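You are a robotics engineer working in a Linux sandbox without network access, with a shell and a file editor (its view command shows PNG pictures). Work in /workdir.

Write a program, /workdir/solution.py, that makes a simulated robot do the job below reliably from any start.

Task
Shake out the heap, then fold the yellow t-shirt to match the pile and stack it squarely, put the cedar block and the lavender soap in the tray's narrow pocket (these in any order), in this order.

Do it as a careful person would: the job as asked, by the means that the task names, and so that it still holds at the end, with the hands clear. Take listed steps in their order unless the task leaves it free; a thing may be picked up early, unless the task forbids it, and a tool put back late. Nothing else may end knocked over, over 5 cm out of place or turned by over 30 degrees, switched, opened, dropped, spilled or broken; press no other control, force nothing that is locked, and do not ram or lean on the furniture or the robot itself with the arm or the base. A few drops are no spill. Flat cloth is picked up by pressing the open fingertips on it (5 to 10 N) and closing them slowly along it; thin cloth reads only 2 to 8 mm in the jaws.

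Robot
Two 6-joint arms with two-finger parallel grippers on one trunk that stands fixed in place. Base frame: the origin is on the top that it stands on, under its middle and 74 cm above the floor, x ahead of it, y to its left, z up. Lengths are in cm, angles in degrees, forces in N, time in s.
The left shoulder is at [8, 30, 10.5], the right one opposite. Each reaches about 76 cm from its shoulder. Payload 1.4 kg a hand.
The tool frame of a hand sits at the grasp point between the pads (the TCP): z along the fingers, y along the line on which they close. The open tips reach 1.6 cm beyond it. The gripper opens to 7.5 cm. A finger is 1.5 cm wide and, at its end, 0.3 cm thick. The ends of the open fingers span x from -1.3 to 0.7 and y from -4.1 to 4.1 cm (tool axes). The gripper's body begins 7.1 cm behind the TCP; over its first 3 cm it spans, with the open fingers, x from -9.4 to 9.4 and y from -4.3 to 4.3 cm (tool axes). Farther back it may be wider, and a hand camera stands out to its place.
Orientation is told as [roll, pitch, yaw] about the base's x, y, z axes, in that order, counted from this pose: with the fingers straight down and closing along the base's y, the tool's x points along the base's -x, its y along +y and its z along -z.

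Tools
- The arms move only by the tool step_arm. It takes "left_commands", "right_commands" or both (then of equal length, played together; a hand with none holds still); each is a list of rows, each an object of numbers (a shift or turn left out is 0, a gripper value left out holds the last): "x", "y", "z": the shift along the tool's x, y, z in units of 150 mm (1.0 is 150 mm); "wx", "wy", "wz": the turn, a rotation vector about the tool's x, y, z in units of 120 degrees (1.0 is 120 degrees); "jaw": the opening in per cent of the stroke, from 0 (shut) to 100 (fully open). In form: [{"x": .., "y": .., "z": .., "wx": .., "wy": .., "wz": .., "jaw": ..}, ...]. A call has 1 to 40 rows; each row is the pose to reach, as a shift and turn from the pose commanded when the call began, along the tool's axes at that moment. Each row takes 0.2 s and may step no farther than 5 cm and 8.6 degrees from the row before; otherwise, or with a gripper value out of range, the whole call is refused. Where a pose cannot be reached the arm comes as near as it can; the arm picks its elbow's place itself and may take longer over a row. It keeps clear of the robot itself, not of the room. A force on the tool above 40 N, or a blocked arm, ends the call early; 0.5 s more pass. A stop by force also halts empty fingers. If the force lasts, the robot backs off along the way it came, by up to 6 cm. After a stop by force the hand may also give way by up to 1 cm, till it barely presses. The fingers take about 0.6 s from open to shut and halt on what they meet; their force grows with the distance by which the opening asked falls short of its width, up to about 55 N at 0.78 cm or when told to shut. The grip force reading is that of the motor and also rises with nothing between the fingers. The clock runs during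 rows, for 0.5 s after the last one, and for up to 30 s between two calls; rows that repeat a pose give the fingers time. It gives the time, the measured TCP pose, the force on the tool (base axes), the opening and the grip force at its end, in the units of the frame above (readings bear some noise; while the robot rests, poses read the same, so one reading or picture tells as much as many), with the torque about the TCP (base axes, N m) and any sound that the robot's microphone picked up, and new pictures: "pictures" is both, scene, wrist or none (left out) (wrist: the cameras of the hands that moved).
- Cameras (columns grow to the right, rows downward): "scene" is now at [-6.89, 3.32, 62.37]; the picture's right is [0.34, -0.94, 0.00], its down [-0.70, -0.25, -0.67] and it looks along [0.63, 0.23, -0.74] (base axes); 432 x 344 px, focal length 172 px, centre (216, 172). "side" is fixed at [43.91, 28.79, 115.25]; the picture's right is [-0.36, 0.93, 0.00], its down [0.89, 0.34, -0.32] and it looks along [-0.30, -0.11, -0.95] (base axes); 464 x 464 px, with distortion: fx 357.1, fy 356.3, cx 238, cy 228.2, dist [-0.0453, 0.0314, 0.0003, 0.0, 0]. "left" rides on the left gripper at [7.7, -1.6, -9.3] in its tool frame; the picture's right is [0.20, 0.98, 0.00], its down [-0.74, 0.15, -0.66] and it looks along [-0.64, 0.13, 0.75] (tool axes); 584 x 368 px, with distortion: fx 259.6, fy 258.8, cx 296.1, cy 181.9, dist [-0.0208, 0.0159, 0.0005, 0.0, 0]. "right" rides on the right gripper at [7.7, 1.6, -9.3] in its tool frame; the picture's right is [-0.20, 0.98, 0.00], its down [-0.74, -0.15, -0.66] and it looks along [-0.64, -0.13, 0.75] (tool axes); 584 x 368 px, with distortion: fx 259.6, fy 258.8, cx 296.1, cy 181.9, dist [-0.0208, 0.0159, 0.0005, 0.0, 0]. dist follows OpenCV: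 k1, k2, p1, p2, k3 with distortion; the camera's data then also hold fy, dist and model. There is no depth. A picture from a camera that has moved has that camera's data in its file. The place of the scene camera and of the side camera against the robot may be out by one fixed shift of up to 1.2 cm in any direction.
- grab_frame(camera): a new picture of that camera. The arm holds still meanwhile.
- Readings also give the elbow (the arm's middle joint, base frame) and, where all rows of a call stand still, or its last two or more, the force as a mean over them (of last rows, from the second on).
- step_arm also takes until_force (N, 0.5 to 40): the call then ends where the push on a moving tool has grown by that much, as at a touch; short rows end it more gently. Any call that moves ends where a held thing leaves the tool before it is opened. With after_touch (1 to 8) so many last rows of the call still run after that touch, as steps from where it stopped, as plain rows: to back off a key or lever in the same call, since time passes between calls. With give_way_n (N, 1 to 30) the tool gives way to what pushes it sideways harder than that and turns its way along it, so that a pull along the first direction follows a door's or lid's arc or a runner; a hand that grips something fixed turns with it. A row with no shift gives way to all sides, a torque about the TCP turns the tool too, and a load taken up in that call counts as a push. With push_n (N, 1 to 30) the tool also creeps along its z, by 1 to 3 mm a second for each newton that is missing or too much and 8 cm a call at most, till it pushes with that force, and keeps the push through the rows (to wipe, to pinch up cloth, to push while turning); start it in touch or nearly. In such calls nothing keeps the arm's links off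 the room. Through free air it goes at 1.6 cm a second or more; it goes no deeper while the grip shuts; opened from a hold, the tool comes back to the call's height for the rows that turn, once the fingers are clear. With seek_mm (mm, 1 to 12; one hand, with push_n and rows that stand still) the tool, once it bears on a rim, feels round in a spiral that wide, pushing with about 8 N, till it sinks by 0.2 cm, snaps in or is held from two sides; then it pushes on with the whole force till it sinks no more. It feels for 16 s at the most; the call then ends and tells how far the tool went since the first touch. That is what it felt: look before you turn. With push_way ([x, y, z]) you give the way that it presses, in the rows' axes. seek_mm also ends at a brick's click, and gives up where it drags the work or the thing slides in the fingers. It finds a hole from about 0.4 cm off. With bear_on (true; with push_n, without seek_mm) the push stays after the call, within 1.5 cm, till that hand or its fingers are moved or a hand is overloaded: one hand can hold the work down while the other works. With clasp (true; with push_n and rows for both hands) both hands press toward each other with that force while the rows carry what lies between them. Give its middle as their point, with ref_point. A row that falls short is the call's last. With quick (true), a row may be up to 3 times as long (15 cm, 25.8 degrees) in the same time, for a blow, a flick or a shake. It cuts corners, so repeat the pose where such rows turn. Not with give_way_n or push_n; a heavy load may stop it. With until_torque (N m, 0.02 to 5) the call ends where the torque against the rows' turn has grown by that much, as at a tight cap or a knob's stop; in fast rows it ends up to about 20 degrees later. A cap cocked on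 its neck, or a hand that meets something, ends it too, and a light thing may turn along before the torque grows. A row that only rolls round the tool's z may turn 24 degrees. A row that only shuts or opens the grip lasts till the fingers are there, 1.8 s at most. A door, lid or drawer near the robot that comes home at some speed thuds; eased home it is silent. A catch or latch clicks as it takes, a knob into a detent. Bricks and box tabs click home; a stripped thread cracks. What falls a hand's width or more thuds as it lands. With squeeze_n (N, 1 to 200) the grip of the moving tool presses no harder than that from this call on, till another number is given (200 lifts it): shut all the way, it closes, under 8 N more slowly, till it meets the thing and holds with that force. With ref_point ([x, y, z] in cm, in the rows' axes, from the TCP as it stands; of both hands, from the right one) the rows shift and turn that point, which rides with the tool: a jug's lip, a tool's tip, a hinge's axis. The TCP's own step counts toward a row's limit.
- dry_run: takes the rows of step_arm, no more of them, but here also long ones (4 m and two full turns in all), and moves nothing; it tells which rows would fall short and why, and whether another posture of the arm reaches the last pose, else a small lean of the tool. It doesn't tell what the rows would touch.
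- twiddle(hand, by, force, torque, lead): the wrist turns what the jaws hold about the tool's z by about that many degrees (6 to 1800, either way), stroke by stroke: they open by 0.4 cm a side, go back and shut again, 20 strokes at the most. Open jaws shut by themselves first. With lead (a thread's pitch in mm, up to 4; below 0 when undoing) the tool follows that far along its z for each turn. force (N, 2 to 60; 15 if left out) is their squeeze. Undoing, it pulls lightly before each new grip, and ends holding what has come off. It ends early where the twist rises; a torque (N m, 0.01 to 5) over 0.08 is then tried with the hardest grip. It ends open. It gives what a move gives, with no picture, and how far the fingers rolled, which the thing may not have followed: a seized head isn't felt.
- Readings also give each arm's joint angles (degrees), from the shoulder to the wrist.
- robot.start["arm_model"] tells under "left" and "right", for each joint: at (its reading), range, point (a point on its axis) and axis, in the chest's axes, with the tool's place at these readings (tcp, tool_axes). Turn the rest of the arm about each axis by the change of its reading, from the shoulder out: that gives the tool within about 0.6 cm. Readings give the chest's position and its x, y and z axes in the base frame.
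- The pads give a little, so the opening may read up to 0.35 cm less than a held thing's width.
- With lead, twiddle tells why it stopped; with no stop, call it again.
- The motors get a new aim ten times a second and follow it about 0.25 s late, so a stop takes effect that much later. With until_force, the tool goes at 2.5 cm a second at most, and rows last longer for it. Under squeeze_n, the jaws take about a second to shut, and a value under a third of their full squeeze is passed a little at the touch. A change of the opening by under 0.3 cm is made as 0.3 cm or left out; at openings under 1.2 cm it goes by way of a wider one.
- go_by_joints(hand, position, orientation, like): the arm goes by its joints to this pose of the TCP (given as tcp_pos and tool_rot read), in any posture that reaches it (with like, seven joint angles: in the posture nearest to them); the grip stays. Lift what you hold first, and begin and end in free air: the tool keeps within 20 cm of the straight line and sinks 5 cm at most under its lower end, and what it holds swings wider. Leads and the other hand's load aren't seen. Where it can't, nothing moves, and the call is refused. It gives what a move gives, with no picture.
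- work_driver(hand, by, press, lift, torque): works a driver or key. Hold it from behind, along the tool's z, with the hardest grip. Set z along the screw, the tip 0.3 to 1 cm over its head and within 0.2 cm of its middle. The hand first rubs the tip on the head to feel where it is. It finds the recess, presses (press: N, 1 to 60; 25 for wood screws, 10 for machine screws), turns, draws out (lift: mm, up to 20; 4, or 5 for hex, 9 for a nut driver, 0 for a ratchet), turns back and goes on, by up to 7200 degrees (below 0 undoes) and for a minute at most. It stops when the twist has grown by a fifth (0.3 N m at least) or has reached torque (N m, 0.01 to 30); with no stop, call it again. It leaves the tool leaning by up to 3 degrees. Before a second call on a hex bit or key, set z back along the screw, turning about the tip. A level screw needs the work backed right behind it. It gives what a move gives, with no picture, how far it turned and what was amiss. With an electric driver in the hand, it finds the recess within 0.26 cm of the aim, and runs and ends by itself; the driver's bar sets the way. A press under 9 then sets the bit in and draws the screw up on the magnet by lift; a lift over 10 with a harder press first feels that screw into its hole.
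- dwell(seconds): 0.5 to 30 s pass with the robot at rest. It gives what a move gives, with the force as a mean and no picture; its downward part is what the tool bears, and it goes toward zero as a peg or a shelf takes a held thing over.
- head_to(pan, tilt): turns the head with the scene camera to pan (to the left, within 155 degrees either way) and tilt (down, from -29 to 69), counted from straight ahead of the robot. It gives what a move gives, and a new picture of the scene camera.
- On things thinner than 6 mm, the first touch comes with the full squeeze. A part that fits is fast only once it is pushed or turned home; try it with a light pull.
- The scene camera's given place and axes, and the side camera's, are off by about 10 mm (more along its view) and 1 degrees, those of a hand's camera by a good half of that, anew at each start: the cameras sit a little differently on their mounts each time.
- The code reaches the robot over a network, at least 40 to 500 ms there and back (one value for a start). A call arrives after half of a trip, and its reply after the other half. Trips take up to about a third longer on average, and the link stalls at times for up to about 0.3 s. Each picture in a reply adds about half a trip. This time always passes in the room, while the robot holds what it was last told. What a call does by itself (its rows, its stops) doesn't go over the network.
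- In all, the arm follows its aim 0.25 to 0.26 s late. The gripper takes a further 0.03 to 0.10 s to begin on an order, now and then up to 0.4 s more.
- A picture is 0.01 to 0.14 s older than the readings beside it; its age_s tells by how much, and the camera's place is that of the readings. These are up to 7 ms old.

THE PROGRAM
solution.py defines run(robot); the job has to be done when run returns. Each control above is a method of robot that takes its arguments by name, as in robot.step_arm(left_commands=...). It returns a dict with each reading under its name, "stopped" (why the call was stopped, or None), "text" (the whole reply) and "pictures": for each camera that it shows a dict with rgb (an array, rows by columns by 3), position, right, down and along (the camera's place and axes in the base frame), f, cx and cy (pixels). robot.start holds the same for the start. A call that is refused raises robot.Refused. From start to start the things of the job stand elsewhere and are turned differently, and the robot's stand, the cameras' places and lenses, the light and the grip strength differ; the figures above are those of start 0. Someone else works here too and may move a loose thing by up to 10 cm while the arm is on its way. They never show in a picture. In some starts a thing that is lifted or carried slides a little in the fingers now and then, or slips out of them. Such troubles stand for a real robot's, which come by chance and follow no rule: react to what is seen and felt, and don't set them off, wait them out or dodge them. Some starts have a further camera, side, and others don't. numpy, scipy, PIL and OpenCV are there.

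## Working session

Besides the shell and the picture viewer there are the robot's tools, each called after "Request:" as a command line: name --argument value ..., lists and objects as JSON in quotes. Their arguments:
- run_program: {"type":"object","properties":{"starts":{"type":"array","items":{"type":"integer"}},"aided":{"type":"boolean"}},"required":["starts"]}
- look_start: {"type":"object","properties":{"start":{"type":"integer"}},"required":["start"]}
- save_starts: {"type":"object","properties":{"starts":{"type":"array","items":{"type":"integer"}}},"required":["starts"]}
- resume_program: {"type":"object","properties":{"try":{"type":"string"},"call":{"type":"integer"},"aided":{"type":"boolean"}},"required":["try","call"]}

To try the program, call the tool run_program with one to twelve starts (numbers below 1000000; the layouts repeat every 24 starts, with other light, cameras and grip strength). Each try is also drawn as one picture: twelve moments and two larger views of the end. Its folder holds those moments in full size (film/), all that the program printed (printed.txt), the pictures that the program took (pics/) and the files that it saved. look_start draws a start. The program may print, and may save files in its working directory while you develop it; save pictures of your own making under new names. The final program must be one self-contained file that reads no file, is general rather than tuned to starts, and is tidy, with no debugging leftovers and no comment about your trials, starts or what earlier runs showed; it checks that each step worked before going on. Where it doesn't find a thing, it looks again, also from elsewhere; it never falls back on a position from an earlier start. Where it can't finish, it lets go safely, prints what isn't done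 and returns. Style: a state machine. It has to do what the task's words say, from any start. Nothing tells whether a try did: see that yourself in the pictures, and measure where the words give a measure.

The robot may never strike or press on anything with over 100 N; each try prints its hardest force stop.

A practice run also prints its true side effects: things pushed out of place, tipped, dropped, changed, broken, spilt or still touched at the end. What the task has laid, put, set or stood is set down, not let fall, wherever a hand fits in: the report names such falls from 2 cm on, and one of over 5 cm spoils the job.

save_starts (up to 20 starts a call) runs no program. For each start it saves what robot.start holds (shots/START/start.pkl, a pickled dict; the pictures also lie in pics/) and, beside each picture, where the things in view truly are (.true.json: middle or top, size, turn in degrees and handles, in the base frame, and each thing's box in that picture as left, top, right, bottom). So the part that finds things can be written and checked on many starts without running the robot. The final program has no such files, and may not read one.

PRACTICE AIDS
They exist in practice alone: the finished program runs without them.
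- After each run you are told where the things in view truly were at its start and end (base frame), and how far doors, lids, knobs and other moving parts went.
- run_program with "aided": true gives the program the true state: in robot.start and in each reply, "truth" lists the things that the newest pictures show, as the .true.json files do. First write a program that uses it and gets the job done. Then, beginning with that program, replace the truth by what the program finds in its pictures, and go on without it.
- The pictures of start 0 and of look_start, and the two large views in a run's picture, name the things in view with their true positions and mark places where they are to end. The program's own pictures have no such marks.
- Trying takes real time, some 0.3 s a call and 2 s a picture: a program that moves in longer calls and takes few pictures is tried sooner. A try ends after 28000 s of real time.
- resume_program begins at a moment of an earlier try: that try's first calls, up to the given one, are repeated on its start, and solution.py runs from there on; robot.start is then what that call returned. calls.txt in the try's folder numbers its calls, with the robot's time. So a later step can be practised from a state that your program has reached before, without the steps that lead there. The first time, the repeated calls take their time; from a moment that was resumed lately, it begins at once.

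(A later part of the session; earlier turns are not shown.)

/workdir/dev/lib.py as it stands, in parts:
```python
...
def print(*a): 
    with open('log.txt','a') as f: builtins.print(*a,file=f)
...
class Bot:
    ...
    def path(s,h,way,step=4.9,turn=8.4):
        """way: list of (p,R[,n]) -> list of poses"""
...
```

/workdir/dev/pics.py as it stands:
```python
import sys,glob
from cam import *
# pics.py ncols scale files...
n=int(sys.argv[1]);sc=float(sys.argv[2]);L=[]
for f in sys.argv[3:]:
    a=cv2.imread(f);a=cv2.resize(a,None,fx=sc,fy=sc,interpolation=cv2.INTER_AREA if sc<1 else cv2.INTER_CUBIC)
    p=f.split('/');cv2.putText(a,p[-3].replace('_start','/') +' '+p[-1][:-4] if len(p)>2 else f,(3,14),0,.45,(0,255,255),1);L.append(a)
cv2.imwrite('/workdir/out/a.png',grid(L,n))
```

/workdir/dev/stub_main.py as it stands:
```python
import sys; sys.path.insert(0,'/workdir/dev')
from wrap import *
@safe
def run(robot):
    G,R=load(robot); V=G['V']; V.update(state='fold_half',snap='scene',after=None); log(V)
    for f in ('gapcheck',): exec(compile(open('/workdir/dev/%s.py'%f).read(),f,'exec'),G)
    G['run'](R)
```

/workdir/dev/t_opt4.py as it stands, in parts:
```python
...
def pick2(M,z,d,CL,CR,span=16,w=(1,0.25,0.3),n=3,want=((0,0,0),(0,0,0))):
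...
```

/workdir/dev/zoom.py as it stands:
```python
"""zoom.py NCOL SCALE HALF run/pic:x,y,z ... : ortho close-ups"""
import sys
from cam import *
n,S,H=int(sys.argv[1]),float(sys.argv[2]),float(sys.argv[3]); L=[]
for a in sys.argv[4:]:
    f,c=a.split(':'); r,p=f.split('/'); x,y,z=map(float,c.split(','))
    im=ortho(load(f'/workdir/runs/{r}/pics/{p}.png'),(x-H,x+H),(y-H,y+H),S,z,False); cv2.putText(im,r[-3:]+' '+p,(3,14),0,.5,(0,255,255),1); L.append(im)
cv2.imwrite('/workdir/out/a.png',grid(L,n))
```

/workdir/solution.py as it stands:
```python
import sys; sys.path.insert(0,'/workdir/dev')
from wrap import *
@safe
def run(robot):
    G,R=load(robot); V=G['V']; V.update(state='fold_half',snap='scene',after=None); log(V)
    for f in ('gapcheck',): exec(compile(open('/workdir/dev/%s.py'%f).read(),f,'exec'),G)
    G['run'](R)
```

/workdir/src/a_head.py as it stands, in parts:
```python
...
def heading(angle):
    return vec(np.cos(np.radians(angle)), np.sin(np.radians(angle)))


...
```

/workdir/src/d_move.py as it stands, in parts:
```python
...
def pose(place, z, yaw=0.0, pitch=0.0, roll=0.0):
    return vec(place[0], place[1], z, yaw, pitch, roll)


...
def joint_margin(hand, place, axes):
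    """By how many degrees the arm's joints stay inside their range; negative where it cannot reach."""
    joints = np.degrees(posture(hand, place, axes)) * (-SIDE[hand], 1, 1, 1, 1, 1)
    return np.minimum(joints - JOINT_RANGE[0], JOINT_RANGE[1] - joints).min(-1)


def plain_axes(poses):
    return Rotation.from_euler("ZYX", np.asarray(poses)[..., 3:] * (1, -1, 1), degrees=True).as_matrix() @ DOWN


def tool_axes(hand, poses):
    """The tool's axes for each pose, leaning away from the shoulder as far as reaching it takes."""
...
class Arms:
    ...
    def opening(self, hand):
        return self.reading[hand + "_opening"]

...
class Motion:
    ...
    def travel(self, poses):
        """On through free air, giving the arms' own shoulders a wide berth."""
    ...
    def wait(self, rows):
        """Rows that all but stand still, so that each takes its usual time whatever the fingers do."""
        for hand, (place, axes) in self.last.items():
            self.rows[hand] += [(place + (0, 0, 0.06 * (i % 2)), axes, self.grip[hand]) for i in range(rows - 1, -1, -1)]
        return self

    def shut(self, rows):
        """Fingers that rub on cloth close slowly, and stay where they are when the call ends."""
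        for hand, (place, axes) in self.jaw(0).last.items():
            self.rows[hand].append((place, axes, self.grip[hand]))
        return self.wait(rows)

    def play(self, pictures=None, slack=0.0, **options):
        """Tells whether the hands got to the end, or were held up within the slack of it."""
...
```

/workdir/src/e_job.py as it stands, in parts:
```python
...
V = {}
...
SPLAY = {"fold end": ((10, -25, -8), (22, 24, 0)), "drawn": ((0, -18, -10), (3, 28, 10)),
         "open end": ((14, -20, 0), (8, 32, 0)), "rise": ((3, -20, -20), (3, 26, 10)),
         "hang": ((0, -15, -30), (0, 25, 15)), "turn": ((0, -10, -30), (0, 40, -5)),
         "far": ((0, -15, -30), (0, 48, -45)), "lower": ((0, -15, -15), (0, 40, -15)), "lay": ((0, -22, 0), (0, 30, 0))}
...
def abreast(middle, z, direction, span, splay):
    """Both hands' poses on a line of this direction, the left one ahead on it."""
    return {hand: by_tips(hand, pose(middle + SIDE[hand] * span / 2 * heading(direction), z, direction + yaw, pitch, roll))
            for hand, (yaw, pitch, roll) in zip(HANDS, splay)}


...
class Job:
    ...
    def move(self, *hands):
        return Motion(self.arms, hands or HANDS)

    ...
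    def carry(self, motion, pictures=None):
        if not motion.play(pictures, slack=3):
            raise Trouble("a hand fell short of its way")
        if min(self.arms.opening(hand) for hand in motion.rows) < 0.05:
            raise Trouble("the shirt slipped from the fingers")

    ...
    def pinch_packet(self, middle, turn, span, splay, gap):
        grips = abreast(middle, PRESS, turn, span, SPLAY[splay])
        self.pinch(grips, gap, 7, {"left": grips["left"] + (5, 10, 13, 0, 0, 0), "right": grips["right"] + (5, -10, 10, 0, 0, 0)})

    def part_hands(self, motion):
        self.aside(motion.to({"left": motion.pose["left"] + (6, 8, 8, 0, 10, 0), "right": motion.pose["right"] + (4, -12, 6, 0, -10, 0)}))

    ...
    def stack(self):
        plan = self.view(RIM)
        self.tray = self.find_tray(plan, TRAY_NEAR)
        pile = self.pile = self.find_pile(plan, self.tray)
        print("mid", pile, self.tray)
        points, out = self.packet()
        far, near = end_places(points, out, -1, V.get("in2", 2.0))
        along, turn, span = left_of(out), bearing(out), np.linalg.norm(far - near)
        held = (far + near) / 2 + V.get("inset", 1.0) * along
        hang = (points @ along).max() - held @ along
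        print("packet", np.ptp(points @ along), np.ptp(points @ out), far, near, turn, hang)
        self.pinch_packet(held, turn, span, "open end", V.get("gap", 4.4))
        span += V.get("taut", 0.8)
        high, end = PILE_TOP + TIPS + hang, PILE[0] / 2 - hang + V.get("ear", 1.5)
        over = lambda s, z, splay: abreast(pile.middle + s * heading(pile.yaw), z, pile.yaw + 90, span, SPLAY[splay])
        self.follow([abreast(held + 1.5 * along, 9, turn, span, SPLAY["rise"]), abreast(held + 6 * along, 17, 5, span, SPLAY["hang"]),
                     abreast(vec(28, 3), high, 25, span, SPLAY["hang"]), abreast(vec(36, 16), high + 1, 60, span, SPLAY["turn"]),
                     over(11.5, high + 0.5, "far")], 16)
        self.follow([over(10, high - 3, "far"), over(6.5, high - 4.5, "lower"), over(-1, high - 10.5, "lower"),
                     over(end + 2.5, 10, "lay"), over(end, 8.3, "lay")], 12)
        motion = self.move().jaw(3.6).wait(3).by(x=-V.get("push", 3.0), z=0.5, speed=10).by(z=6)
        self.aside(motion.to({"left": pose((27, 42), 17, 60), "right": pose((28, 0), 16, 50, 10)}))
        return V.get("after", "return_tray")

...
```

View /workdir/out/a.png

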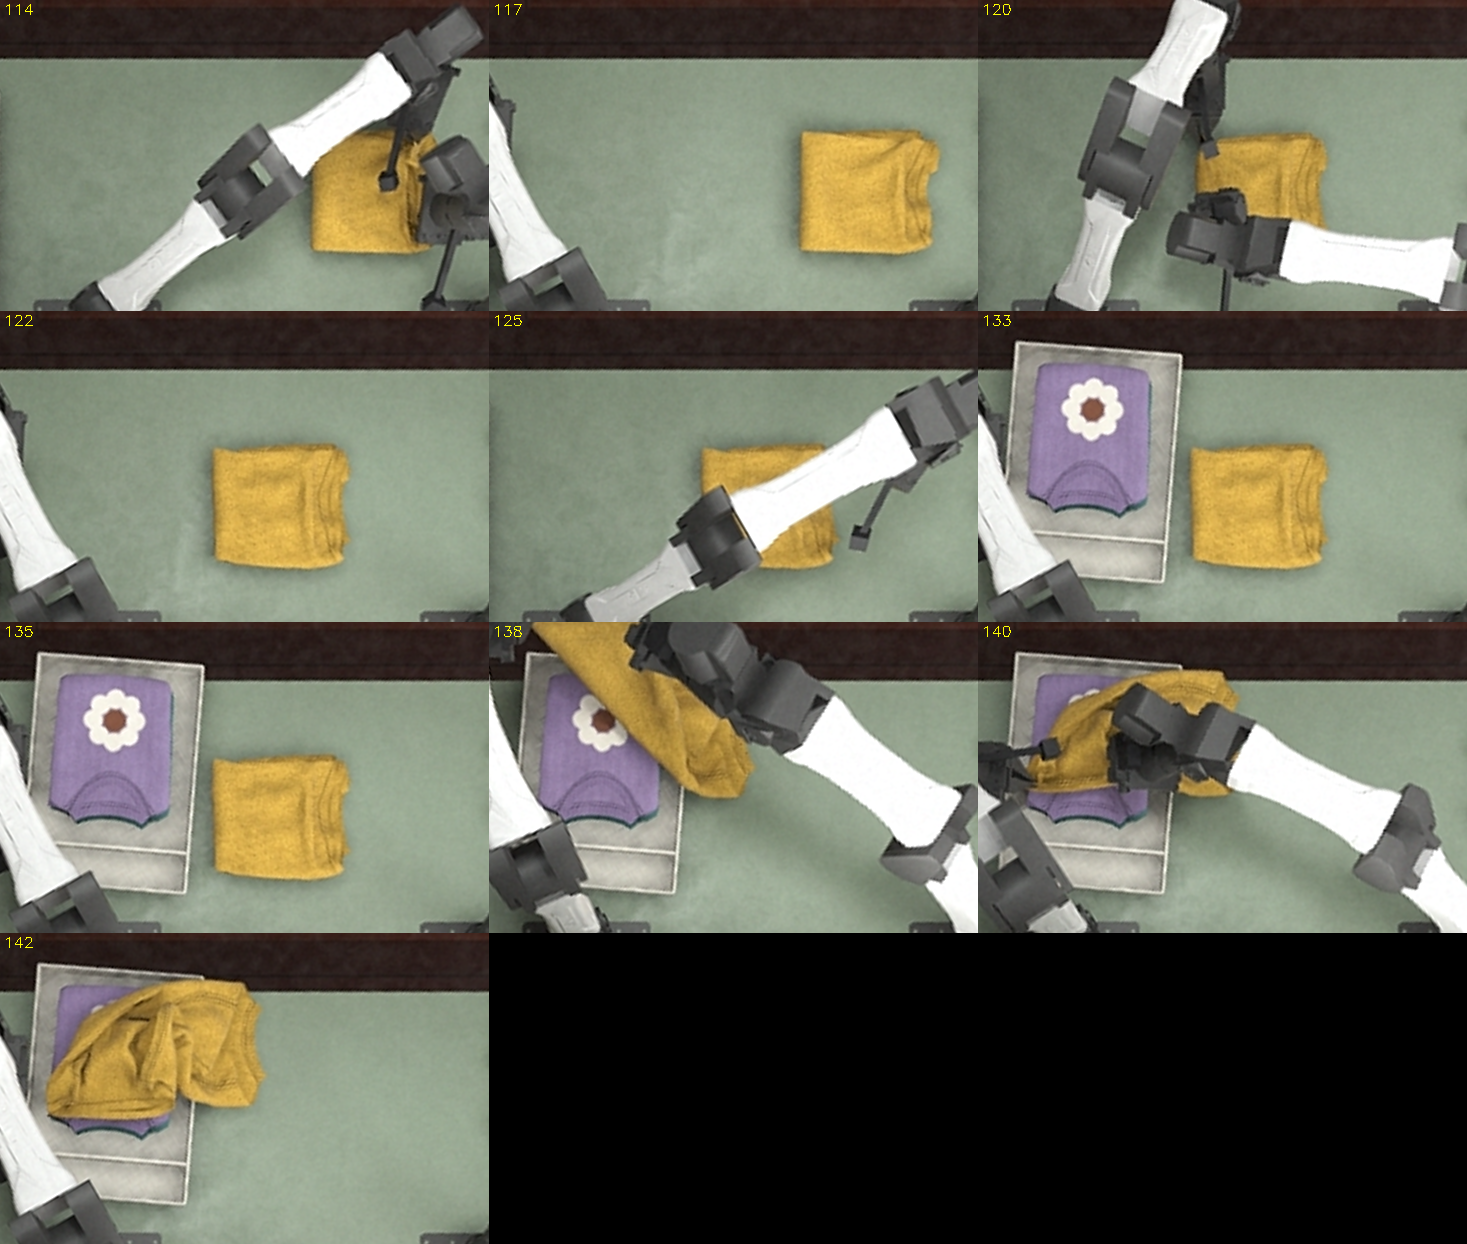

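```bash
cd /workdir/dev; cat > /tmp/t1.py <<'EOF'
import sys; sys.path.insert(0,'/workdir/dev')
from t_opt4 import *
ys=np.arange(-20,20,.5)
for x in(31,32.5):
 for roll in(15,20,25,30):
  for yaw in(-15,0,15):
    o=[]
    for p in(-20,-10,0,10,20):
        P=np.c_[x+0*ys,ys,2.4+0*ys,yaw+0*ys,p+0*ys,roll+0*ys]; m=joint_margin('left',P[:,:3],plain_axes(P))
        o.append(ys[m>2].min() if (m>2).any() else 99)
    print(x,'roll',roll,'yaw',yaw,'min y for pitch -20..20',o)
EOF
python3 /tmp/t1.py | sed 's/np.float64//g'; python3 zoom.py 3 18 13 025_start196/134_scene:26,2,1.5 025_start196/135_side:26,2,1.5 024_start196/101_side:26,-13,1; ls ../runs/025_start196/film
```

```text
31 roll 15 yaw -15 min y for pitch -20..20 [(11.0), (3.0), (-3.0), (-7.5), (-11.5)]
31 roll 15 yaw 0 min y for pitch -20..20 [(11.0), (3.5), (-1.5), (-5.5), (-8.5)]
31 roll 15 yaw 15 min y for pitch -20..20 [(9.5), (3.0), (-1.0), (-3.5), (-5.5)]
31 roll 20 yaw -15 min y for pitch -20..20 [(12.5), (5.5), (-0.5), (-5.0), (-9.5)]
31 roll 20 yaw 0 min y for pitch -20..20 [(14.5), (7.0), (1.5), (-2.5), (-5.5)]
31 roll 20 yaw 15 min y for pitch -20..20 [(14.5), (7.5), (3.0), (0.0), (-1.5)]
31 roll 25 yaw -15 min y for pitch -20..20 [(14.0), (7.5), (2.0), (-2.5), (-6.5)]
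31 roll 25 yaw 0 min y for pitch -20..20 [(17.0), (10.0), (5.0), (1.0), (-2.0)]
31 roll 25 yaw 15 min y for pitch -20..20 [(19.0), (12.0), (7.0), (4.0), (2.0)]
31 roll 30 yaw -15 min y for pitch -20..20 [(16.0), (9.5), (4.5), (0.0), (-4.0)]
31 roll 30 yaw 0 min y for pitch -20..20 [(19.5), (13.0), (8.0), (4.0), (1.0)]
31 roll 30 yaw 15 min y for pitch -20..20 [99, (16.0), (11.5), (8.0), (6.0)]
32.5 roll 15 yaw -15 min y for pitch -20..20 [(12.5), (4.5), (-2.0), (-7.0), (-11.0)]
32.5 roll 15 yaw 0 min y for pitch -20..20 [(13.5), (5.0), (-0.5), (-5.0), (-8.0)]
32.5 roll 15 yaw 15 min y for pitch -20..20 [(12.0), (4.5), (0.0), (-3.0), (-5.0)]
32.5 roll 20 yaw -15 min y for pitch -20..20 [(14.0), (6.5), (0.5), (-4.5), (-9.0)]
32.5 roll 20 yaw 0 min y for pitch -20..20 [(16.5), (8.5), (2.5), (-1.5), (-5.0)]
32.5 roll 20 yaw 15 min y for pitch -20..20 [(17.5), (9.0), (4.5), (1.0), (-1.0)]
32.5 roll 25 yaw -15 min y for pitch -20..20 [(15.5), (8.5), (3.0), (-2.0), (-6.5)]
32.5 roll 25 yaw 0 min y for pitch -20..20 [(19.0), (11.5), (6.0), (1.5), (-2.0)]
32.5 roll 25 yaw 15 min y for pitch -20..20 [99, (13.5), (8.5), (5.0), (2.5)]
32.5 roll 30 yaw -15 min y for pitch -20..20 [(17.0), (10.5), (5.0), (0.5), (-3.5)]
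32.5 roll 30 yaw 0 min y for pitch -20..20 [99, (14.5), (9.0), (5.0), (1.5)]
32.5 roll 30 yaw 15 min y for pitch -20..20 [99, (17.5), (12.5), (9.0), (6.5)]
00_159s.png
01_169s.png
02_180s.png
03_196s.png
04_207s.png
05_214s.png
06_223s.png
07_235s.png
08_242s.png
09_254s.png
10_264s.png
11_264s.png
```

View /workdir/out/a.png

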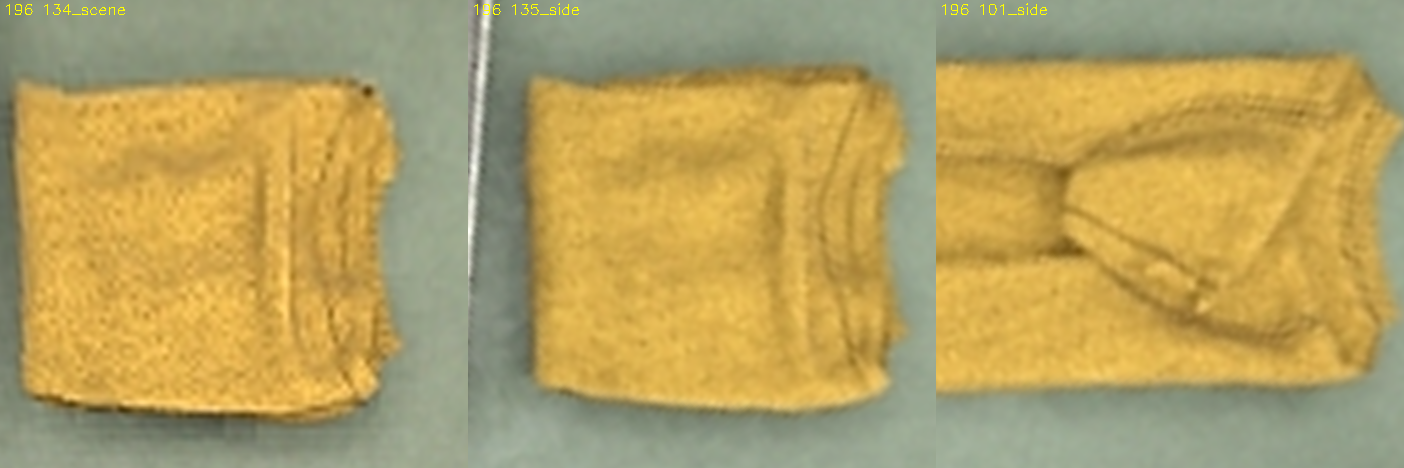

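```bash
cd /workdir && python3 - <<'EOF'
p='/workdir/src/e_job.py'; s=open(p).read()
s=s.replace('''    def part_hands(self''','''    def scoop(self, hand, edge, turn, angles, first):
        """Takes all layers at an edge: the lower fingertip runs along the table into it before the fingers close."""
        tilted, gap = pose(edge, 0, turn + angles[0], *angles[1:]), V.get("gap", 4.6)
        axes = tool_axes(hand, tilted[None])[0]
        at = lambda ahead, z, gap: {hand: np.r_[np.r_[edge + ahead * heading(turn + 90), z] - TIPS * axes[:, 2] + gap / 2 * axes[:, 1], tilted[3:]]}
        motion = self.move(hand).jaw(gap).travel({hand: at(-2, 9, gap)[hand] + first}).travel(at(-2, 6, gap)).wait(1)
        motion.to(at(-2, 1.2, gap)).to(at(-2, V.get("dig", -0.5), gap)).to(at(V.get("slide", 0.8), V.get("dig", -0.5), gap), 6).wait(1).play("wrist")
        self.move(hand).jaw(0).to(at(V.get("slide", 0.8) + V.get("on", 1.6), -0.9, 0.6), 4).shut(4).play("wrist")
        return self.arms.opening(hand)

    def part_hands(self''')
s=s.replace('''        self.pinch_packet(held, turn, span, "open end", V.get("gap", 4.4))
''','''        taken = abreast(held + 1.3 * along, 3.6, turn, span, SPLAY["taken"])
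        a = self.scoop("left", far, turn, V.get("sl", (-15, 22, 20)), (3, 6, 4, 0, -10, -15))
        self.carry(self.move("left").by(z=2).to({"left": taken["left"]}), "wrist")
        b = self.scoop("right", near, turn, V.get("sr", (5, 22, 30)), (2, -8, 2, 0, -10, -15))
        self.carry(self.move().to(taken), "wrist")
        if min(a, b) < 0.48:
            self.carry(self.move().by(z=5, y=1).wait(1), "both")
            return None
''')
s=s.replace('''"open end": ((14, -20, 0), (8, 32, 0))''','''"taken": ((0, -22, -20), (5, 24, 20))''')
s=s.replace('held + 1.5 * along, 9,','held + 2.5 * along, 9,')
open(p,'w').write(s)
EOF
sed -i "s/V.update(state='[a-z_]*',/V.update(state='stack',/" dev/stub_main.py && cp dev/stub_main.py solution.py && python3 dev/mock2.py 4 && cut -c1-200 /tmp/mock_start4/log.txt | tail -22; sed -n 104,109p runs/025_start196/calls.txt
```

```text
mock time 39.8
{'state': 'stack', 'snap': 'scene', 'after': None}
[1] step survey t=1.5 real=0 | l [24.0,42.0,15.0] [0,0,0] F[1,-1,0] o7.5 g50 | r [24.0,-42.0,15.0] [0,0,0] F[0,0,-1] o7.5 g50
[2] go_b survey t=3.0 real=0 | l [24.0,42.0,15.0] [0,0,0] F[1,-1,0] o7.5 g0
[3] go_b survey t=4.5 real=0 | r [24.0,-42.0,15.0] [0,0,0] F[0,0,-1] o7.5 g0
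[4] head survey/look t=5.7 real=0
mid Box(middle=array([27.5, 58.1]), yaw=2.0, size=array([22.9, 18.9]), contrast=1) Box(middle=array([24.1, 58.1]), yaw=2.0, size=array([35. , 25.5]), contrast=1)
packet 21.05725483893753 19.081912775475406 [33.0420857  -8.48058397] [18.28387977 -8.73959515] 0.5120864058013153 19.136485222952988
[5] step stack/scoop t=9.2 real=1 | l [32.6,-5.9,1.6] [20,-22,-14] F[1,-1,0] o4.6 g50
[6] step stack/scoop t=11.3 real=1 | l [32.4,-6.2,0.6] [20,-22,-14] F[1,-1,0] o0.5 g50
[7] step stack/carry t=13.8 real=1 | l [33.6,-5.7,3.6] [-20,22,0] F[1,-1,0] o0.5 g50
[8] step stack/scoop t=16.9 real=1 | r [17.2,-6.8,1.8] [30,-22,6] F[0,0,-1] o4.6 g50
[9] step stack/scoop t=19.0 real=1 | r [17.7,-6.9,0.5] [30,-22,6] F[0,0,-1] o0.5 g50
[10] step stack/carry t=20.1 real=1 | l [33.6,-5.7,3.6] [-20,22,0] F[1,-1,0] o0.5 g50 | r [17.7,-7.0,3.6] [20,-24,6] F[0,0,-1] o0.5 g50
   gap 2.7 row 36 own 6.7 row 0 of 38
[11] step stack/follow/carry t=28.4 real=1 | l [37.5,66.2,25.9] [-47,-4,90] F[1,-1,0] o0.5 g50 | r [33.7,34.1,19.4] [-61,-58,112] F[0,0,-1] o0.5 g50
   shirt [[[31.5,4.3,0.1],[25.3,0.6,0.1],[15.9,7.5,0.1],[32.7,-4.1,0.1]],'neck',[16.0,-0.8,0.5],'open',0.21,'top',11.1]
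   gap 2.3 row 13 own 9.1 row 15 of 17
[13] step stack/follow/carry t=32.5 real=1 | l [20.9,65.9,8.3] [-6,8,90] F[1,-1,0] o0.5 g50 | r [18.4,34.5,4.2] [-5,-46,94] F[0,0,-1] o0.5 g50
   shirt [[[31.5,4.3,0.1],[25.3,0.6,0.1],[15.9,7.5,0.1],[32.7,-4.1,0.1]],'neck',[16.0,-0.8,0.5],'open',0.21,'top',11.1]
   gap 1.3 row 6 own 5.7 row 29 of 33
[15] step stack/aside t=39.8 real=2 | l [24.0,42.0,15.0] [0,0,0] F[1,-1,0] o3.5999999999999996 g50 | r [24.0,-42.0,15.0] [0,0,0] F[0,0,-1] o3.5999999999999996 g50
   shirt [[[31.5,4.3,0.1],[25.3,0.6,0.1],[15.9,7.5,0.1],[32.7,-4.1,0.1]],'neck',[16.0,-0.8,0.5],'open',0.21,'top',11.1]
104 237.9 s step_arm
105 239.5 s step_arm
106 239.9 s grab_frame
107 241.9 s head_to
108 242.3 s grab_frame
109 248.1 s step_armMOCK: falls short right 18.4 [38.16318183 49.84609992 25.93648522] [-45. -48.  92.] [ 73.84034681  62.33004702  25.91831181  18.32826218 115.93064249
 -21.62367682]
MOCK: falls short right 18.6 [33.88837833 49.5440836  20.93648522] [-15. -40.  92.] [ 71.72861683  61.65553379  25.91831181  33.00996675  91.02216363
 -16.56292177]
MOCK: falls short right 17.7 [18.61672945 49.30908232 14.8       ] [ 6.36110936e-15 -3.00000000e+01  9.20000000e+01] [80.33213619 63.53323147 25.91831181 43.48178574 84.43252204 -9.01116559]
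```

Request:
resume_program --try "025_start196" --call 106 --aided true

```text
start 196: the program ran to its end; ended at 255 s after 7 calls; force stops 1, the hardest at 40 N; side effects: drawer tray was pushed out of place; tee is still touched; picture: runs/026_start196/film.png
truly, at the start (base frame, cm): yellow t-shirt middle [24.5, 0.6, 3.2], its own corners (two of the hem, then the upper outer ends) [[31.5, 4.3, 0.1], [25.3, 0.6, 0.1], [15.9, 7.5, 0.1], [32.7, -4.1, 0.1]], the middle of its top edge [16.0, -0.8, 0.5], 21% lying open; cedar block middle [32.2, -18.3, 1.0], turned 82.0 degrees; tray's narrow pocket top [9.9, 58.2, 0.4], turned 90.0 degrees; lavender soap middle [24.0, -23.9, 1.0], turned 102.0 degrees; folded t-shirt middle [27.5, 58.3, 3.6], turned 90.0 degrees; folded t-shirt middle [26.7, 58.2, 1.5], turned 89.0 degrees; drawer tray middle [24.1, 58.1, 1.3], turned 90.0 degrees
truly, at the end (base frame, cm): yellow t-shirt middle [25.4, 2.7, 1.2], its own corners (two of the hem, then the upper outer ends) [[22.5, -7.1, 1.6], [31.1, -8.0, 0.9], [21.0, 0.8, 1.6], [27.8, -0.5, 0.7]], the middle of its top edge [26.1, -7.8, 0.2], 26% lying open; cedar block middle [36.2, -34.8, 1.0], turned 93.0 degrees; tray's narrow pocket top [17.7, 28.8, 0.4], turned 86.0 degrees; lavender soap middle [26.2, -35.0, 1.0], turned 109.0 degrees; folded t-shirt middle [34.5, 27.9, 1.5], turned 85.0 degrees; folded t-shirt middle [35.3, 27.6, 3.6], turned 86.0 degrees; drawer tray middle [31.9, 27.7, 1.3], turned 86.0 degrees
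EXC Trouble('the shirt slipped from the fingers')
```

```bash
cd /workdir/dev && cut -c1-230 ../runs/026_start196/log.txt | tail -n +6; ls ../runs/026_start196/pics; python3 pics.py 3 0.8 $(ls ../runs/026_start196/pics/*_left.png ../runs/026_start196/pics/*_right.png | sort)
```

```text
mid Box(middle=array([34.91084536, 27.88046918]), yaw=np.float64(-1.166666666666667), size=array([21. , 17.4]), contrast=np.float32(0.48244315)) Box(middle=array([31.75830432, 27.43877406]), yaw=np.float64(-4.5), size=None, contra
packet 21.007053091802156 18.771445136090925 [32.51973607 -8.35900044] [17.76980179 -7.61259461] 0.2059430899179062 19.36094015831665
[5] step stack/scoop t=249.5 real=13 STOP:stopped in row 12 (left hand): the force on the tool passed its limit at 40 N (the readings are from after the stop); the commanded pose is now the measured one | l [32.0,-8.9,2.6] [19,-22
   > stops so far: 1, the hardest at 40 N
   > stopped in row 12 (left hand): the force on the tool passed its limit at 40 N (the readings are from after the stop); the commanded pose is now the measured one
[6] step stack/scoop t=252.4 real=36 | l [32.2,-7.2,2.0] [18,-25,-14] F[0,-3,5] o0.0 g42
   > stops so far: 1, the hardest at 40 N
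[7] step stack/carry t=255.1 real=60 | l [33.2,-5.2,4.0] [-20,21,0] F[6,-3,2] o0.0 g42
   > stops so far: 1, the hardest at 40 N
Traceback (most recent call last):
  File "/workdir/dev/wrap.py", line 43, in g
    try: f(robot)
         ~^^^^^^^
  File "solution.py", line 7, in run
    G['run'](R)
    ~~~~~~~~^^^
  File "/workdir/src/e_job.py", line 506, in run
    state = getattr(job, state)()
  File "/workdir/src/e_job.py", line 446, in stack
    self.carry(self.move("left").by(z=2).to({"left": taken["left"]}), "wrist")
    ~~~~~~~~~~^^^^^^^^^^^^^^^^^^^^^^^^^^^^^^^^^^^^^^^^^^^^^^^^^^^^^^^^^^^^^^^^
  File "/workdir/src/e_job.py", line 193, in carry
    raise Trouble("the shirt slipped from the fingers")
Trouble: the shirt slipped from the fingers

137_side.json
137_side.png
141_scene.json
141_scene.png
142_left.json
142_left.png
143_left.json
143_left.png
144_left.json
144_left.pngls: cannot access '../runs/026_start196/pics/*_right.png': No such file or directory
```

View /workdir/out/a.png

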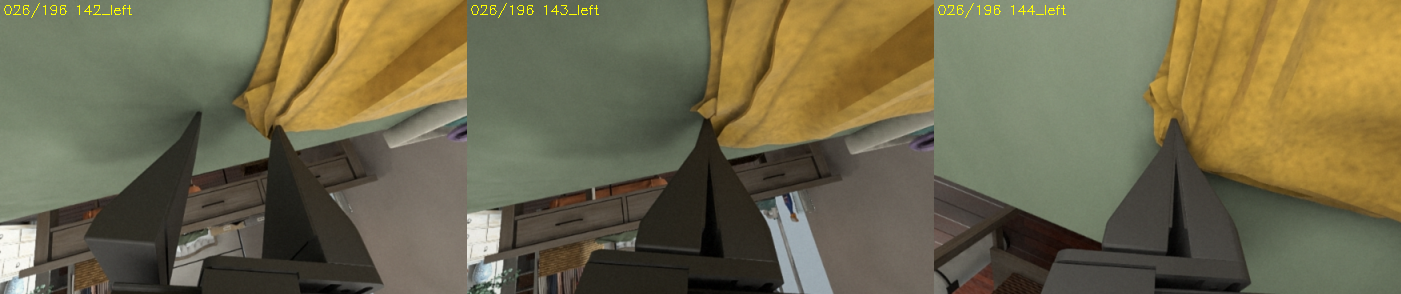

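```bash
cd /workdir && python3 - <<'EOF'
p='/workdir/src/e_job.py'; s=open(p).read()
s=s.replace('''motion.to(at(-2, 1.2, gap)).to(at(-2, V.get("dig", -0.5), gap)).to(at(V.get("slide", 0.8), V.get("dig", -0.5), gap), 6).wait(1).play("wrist")''',
'''motion.to(at(-2, 1.6, gap)).wait(1).to(at(-1.6, V.get("dig", -0.3), gap), 3.5).to(at(V.get("slide", 0.8), V.get("dig", -0.3), gap), 6).wait(1).play("wrist")''')
open(p,'w').write(s)
EOF
```

```text
(no output)
```

Request:
resume_program --try "025_start196" --call 106 --aided true

```text
start 196: the program ran to its end; ended at 263 s after 10 calls; force stops 1, the hardest at 40 N; side effects: drawer tray was pushed out of place; tee is still touched; picture: runs/027_start196/film.png
truly, at the start (base frame, cm): yellow t-shirt middle [24.5, 0.6, 3.2], its own corners (two of the hem, then the upper outer ends) [[31.5, 4.3, 0.1], [25.3, 0.6, 0.1], [15.9, 7.5, 0.1], [32.7, -4.1, 0.1]], the middle of its top edge [16.0, -0.8, 0.5], 21% lying open; cedar block middle [32.2, -18.3, 1.0], turned 82.0 degrees; tray's narrow pocket top [9.9, 58.2, 0.4], turned 90.0 degrees; lavender soap middle [24.0, -23.9, 1.0], turned 102.0 degrees; folded t-shirt middle [27.5, 58.3, 3.6], turned 90.0 degrees; folded t-shirt middle [26.7, 58.2, 1.5], turned 89.0 degrees; drawer tray middle [24.1, 58.1, 1.3], turned 90.0 degrees
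truly, at the end (base frame, cm): yellow t-shirt middle [25.7, 3.5, 1.3], its own corners (two of the hem, then the upper outer ends) [[22.6, -6.0, 1.2], [31.5, -5.7, 2.7], [21.2, 1.9, 1.6], [27.8, 0.0, 0.7]], the middle of its top edge [25.3, -7.0, 0.2], 26% lying open; cedar block middle [36.2, -34.8, 1.0], turned 93.0 degrees; tray's narrow pocket top [17.7, 28.8, 0.4], turned 86.0 degrees; lavender soap middle [26.2, -35.0, 1.0], turned 109.0 degrees; folded t-shirt middle [34.5, 27.9, 1.5], turned 85.0 degrees; folded t-shirt middle [35.3, 27.6, 3.6], turned 86.0 degrees; drawer tray middle [31.9, 27.7, 1.3], turned 86.0 degrees
EXC Trouble('the shirt slipped from the fingers')
```

```bash
cd /workdir/dev && cut -c1-230 ../runs/027_start196/log.txt | tail -n +8;  python3 pics.py 3 0.8 $(ls ../runs/027_start196/pics/*_left.png ../runs/027_start196/pics/*_right.png | sort)
```

```text
[5] step stack/scoop t=250.5 real=27 | l [31.9,-7.7,2.4] [16,-24,-14] F[0,-6,3] o4.59 g1
[6] step stack/scoop t=252.8 real=47 | l [32.1,-6.8,2.1] [18,-24,-14] F[0,-1,4] o0.34 g55
[7] step stack/carry t=255.5 real=74 | l [33.2,-5.0,4.0] [-20,21,0] F[1,-1,1] o0.32 g55
[8] step stack/scoop t=258.6 real=103 STOP:stopped in row 11 (right hand): the force on the tool passed its limit at 40 N (the readings are from after the stop); the commanded pose is now the measured one | r [16.8,-8.3,3.3] [30,-
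   > stops so far: 1, the hardest at 40 N
   > stopped in row 11 (right hand): the force on the tool passed its limit at 40 N (the readings are from after the stop); the commanded pose is now the measured one
[9] step stack/scoop t=261.5 real=128 | r [17.9,-4.3,2.4] [35,-24,4] F[-1,-3,6] o0.0 g42
   > stops so far: 1, the hardest at 40 N
[10] step stack/carry t=262.8 real=139 | l [33.2,-5.0,4.0] [-20,21,0] F[0,0,0] o0.32 g55 | r [17.1,-6.5,3.1] [19,-24,6] F[1,-1,-3] o0.0 g41
   > stops so far: 1, the hardest at 40 N
Traceback (most recent call last):
  File "/workdir/dev/wrap.py", line 43, in g
    try: f(robot)
         ~^^^^^^^
  File "solution.py", line 7, in run
    G['run'](R)
    ~~~~~~~~^^^
  File "/workdir/src/e_job.py", line 506, in run
    state = getattr(job, state)()
  File "/workdir/src/e_job.py", line 448, in stack
    self.carry(self.move().to(taken), "wrist")
    ~~~~~~~~~~^^^^^^^^^^^^^^^^^^^^^^^^^^^^^^^^
  File "/workdir/src/e_job.py", line 193, in carry
    raise Trouble("the shirt slipped from the fingers")
Trouble: the shirt slipped from the fingers
```

View /workdir/out/a.png

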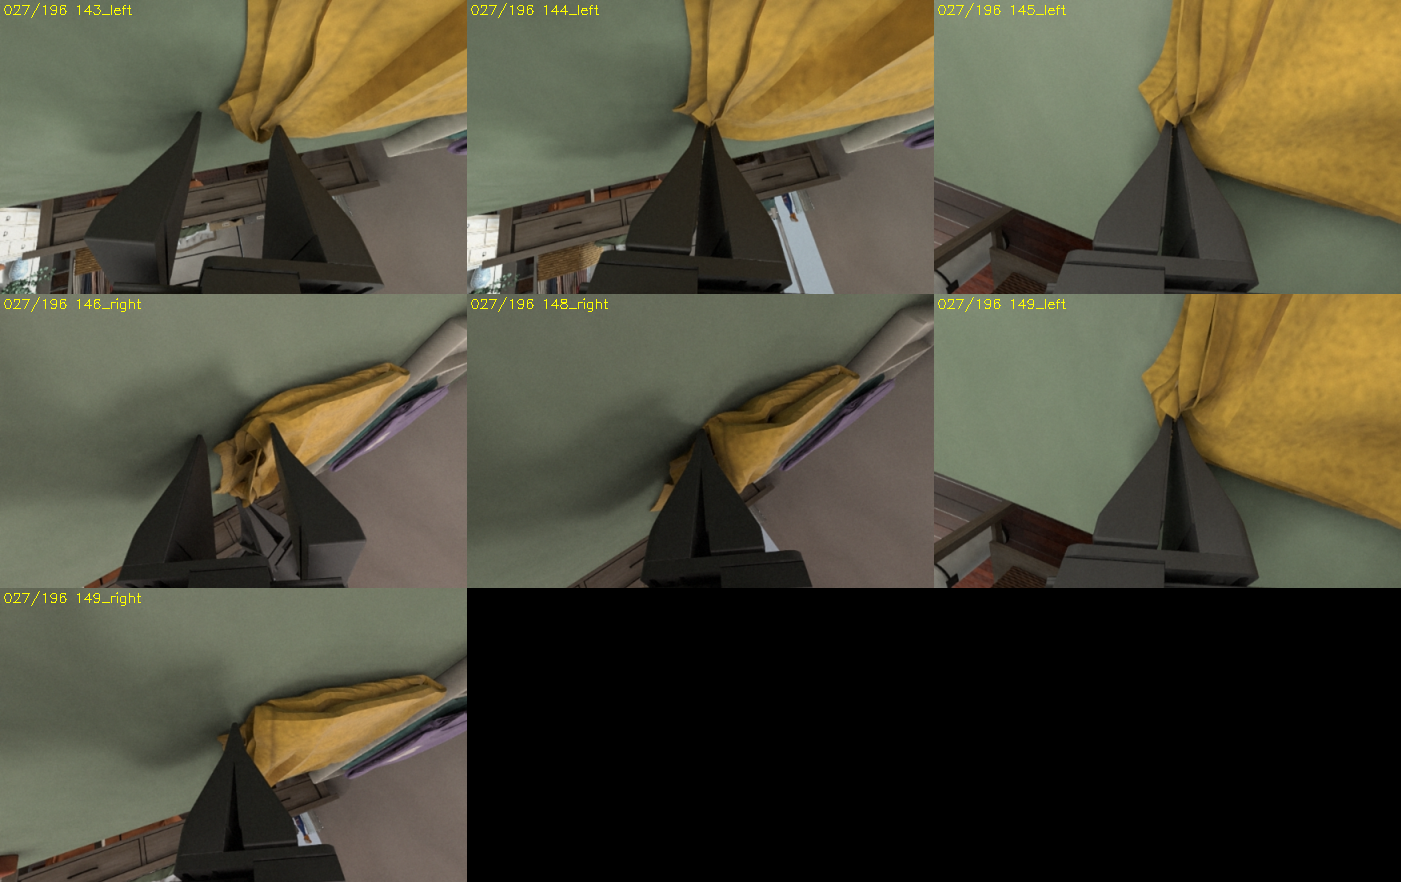

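```bash
cd /workdir/dev
cat > /tmp/t1.py <<'EOF'
import sys; sys.path.insert(0,'/workdir/dev')
from t_opt4 import *
P=range(-20,61,10)
for name,YL,YR in(('parallel',(-70,-60,-50),(-60,-50,-40)),('mirror',(-70,-60,-50),(50,60,70,80))):
  print('=====',name)
  for M,z,d in(((26,-7),2.4,0),((26,-7),12,0),((27,-6),22,25),((36,5),23,60),((44,15),23,90),((35,15),16,90),((28,15),7.5,90)):
    wl=(-70,0,-15); wr=(-60,0,15) if name=='parallel' else (80,0,-15)
    pick2(M,z,d,[YL,P,range(-45,46,15)],[YR,range(-50,61,10),range(-45,46,15)],span=17,n=1,want=(wl,wr),w=(0.7,.3,.5))
EOF
python3 /tmp/t1.py
```

```text
===== parallel
(26, -7) 2.4 0
  0.01 [-70.  10. -15.] [-60. -10.  15.] rail-rail 9.7, rail-wrist 9.8, fore-wrist 10.3 | own 16.3 8.7 | jm 13 4 point [-11. -14.] [ 8. 16.]
(26, -7) 12 0
  0.03 [-70.  20. -15.] [-60. -10.  15.] rail-wrist 9.2, rail-rail 9.6, fore-wrist 10.1 | own 15.1 11.6 | jm 8 4 point [ -7. -24.] [ 8. 16.]
(27, -6) 22 25
  0.05 [-70.  30. -15.] [-60.   0.  15.] rail-wrist 8.7, m-wrist 9.7, rail-rail 9.7 | own 15.7 15.3 | jm 19 5 point [  9. -32.] [ 9. 12.]
(36, 5) 23 60
  0.03 [-70.  20. -15.] [-60.  10.  15.] rail-rail 10.5, rail-wrist 11.1, wrist-wrist 11.3 | own 12.5 15.0 | jm 8 3 point [ 16. -18.] [10. 15.]
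(44, 15) 23 90
  0.12 [-70.  20. -15.] [-60.  40.  15.] rail-rail 13.1, tip-tip 13.5, rail-fing 14.0 | own 14.4 19.1 | jm 11 14 point [24. -7.] [24. 32.]
(35, 15) 16 90
  0.02 [-70.   0. -15.] [-60.  20.  15.] rail-rail 12.5, fing-rail 13.4, tip-tip 13.4 | own 11.6 16.6 | jm 11 19 point [  5. -14.] [ 9. 23.]
(28, 15) 7.5 90
  0.00 [-70.   0. -15.] [-60.   0.  15.] rail-rail 10.7, wrist-wrist 11.2, rail-wrist 11.4 | own 7.7 15.6 | jm 31 17 point [  5. -14.] [-7. 13.]
===== mirror
(26, -7) 2.4 0
  0.01 [-70.  10. -15.] [ 80.  10. -15.] elbow-wrist 4.7, upper-wrist 6.8, fore-wrist 8.3 | own 16.3 6.6 | jm 13 46 point [-11. -14.] [16.  7.]
(26, -7) 12 0
  0.03 [-70.  20. -15.] [ 80.  10. -15.] elbow-wrist 5.3, fore-wrist 6.2, upper-wrist 8.8 | own 15.1 8.7 | jm 8 26 point [ -7. -24.] [16.  7.]
(27, -6) 22 25
  0.06 [-70.  30. -15.] [ 80.  10. -15.] fore-wrist 9.7, rail-rail 10.9, wrist-wrist 11.6 | own 15.7 12.5 | jm 19 7 point [  9. -32.] [12. 13.]
(36, 5) 23 60
  0.02 [-70.  20. -15.] [ 80.   0. -15.] wrist-wrist 10.3, fore-wrist 10.5, m-wrist 10.6 | own 12.5 20.0 | jm 8 3 point [ 16. -18.] [10. 11.]
(44, 15) 23 90
  0.09 [-70.  20. -15.] [ 70.   0. -30.] cam-rail 12.3, rail-rail 13.4, rod-rail 13.4 | own 14.4 21.0 | jm 11 5 point [24. -7.] [10. 28.]
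(35, 15) 16 90
  0.01 [-70.   0. -15.] [ 80. -10. -15.] cam-wrist 10.5, cam-rail 10.7, rod-wrist 12.1 | own 11.6 20.6 | jm 11 4 point [  5. -14.] [12. 13.]
(28, 15) 7.5 90
  0.00 [-70.   0. -15.] [ 80.   0. -15.] cam-rail 11.1, cam-wrist 11.6, rod-wrist 12.8 | own 7.7 17.6 | jm 31 11 point [  5. -14.] [ 3. 15.]
```

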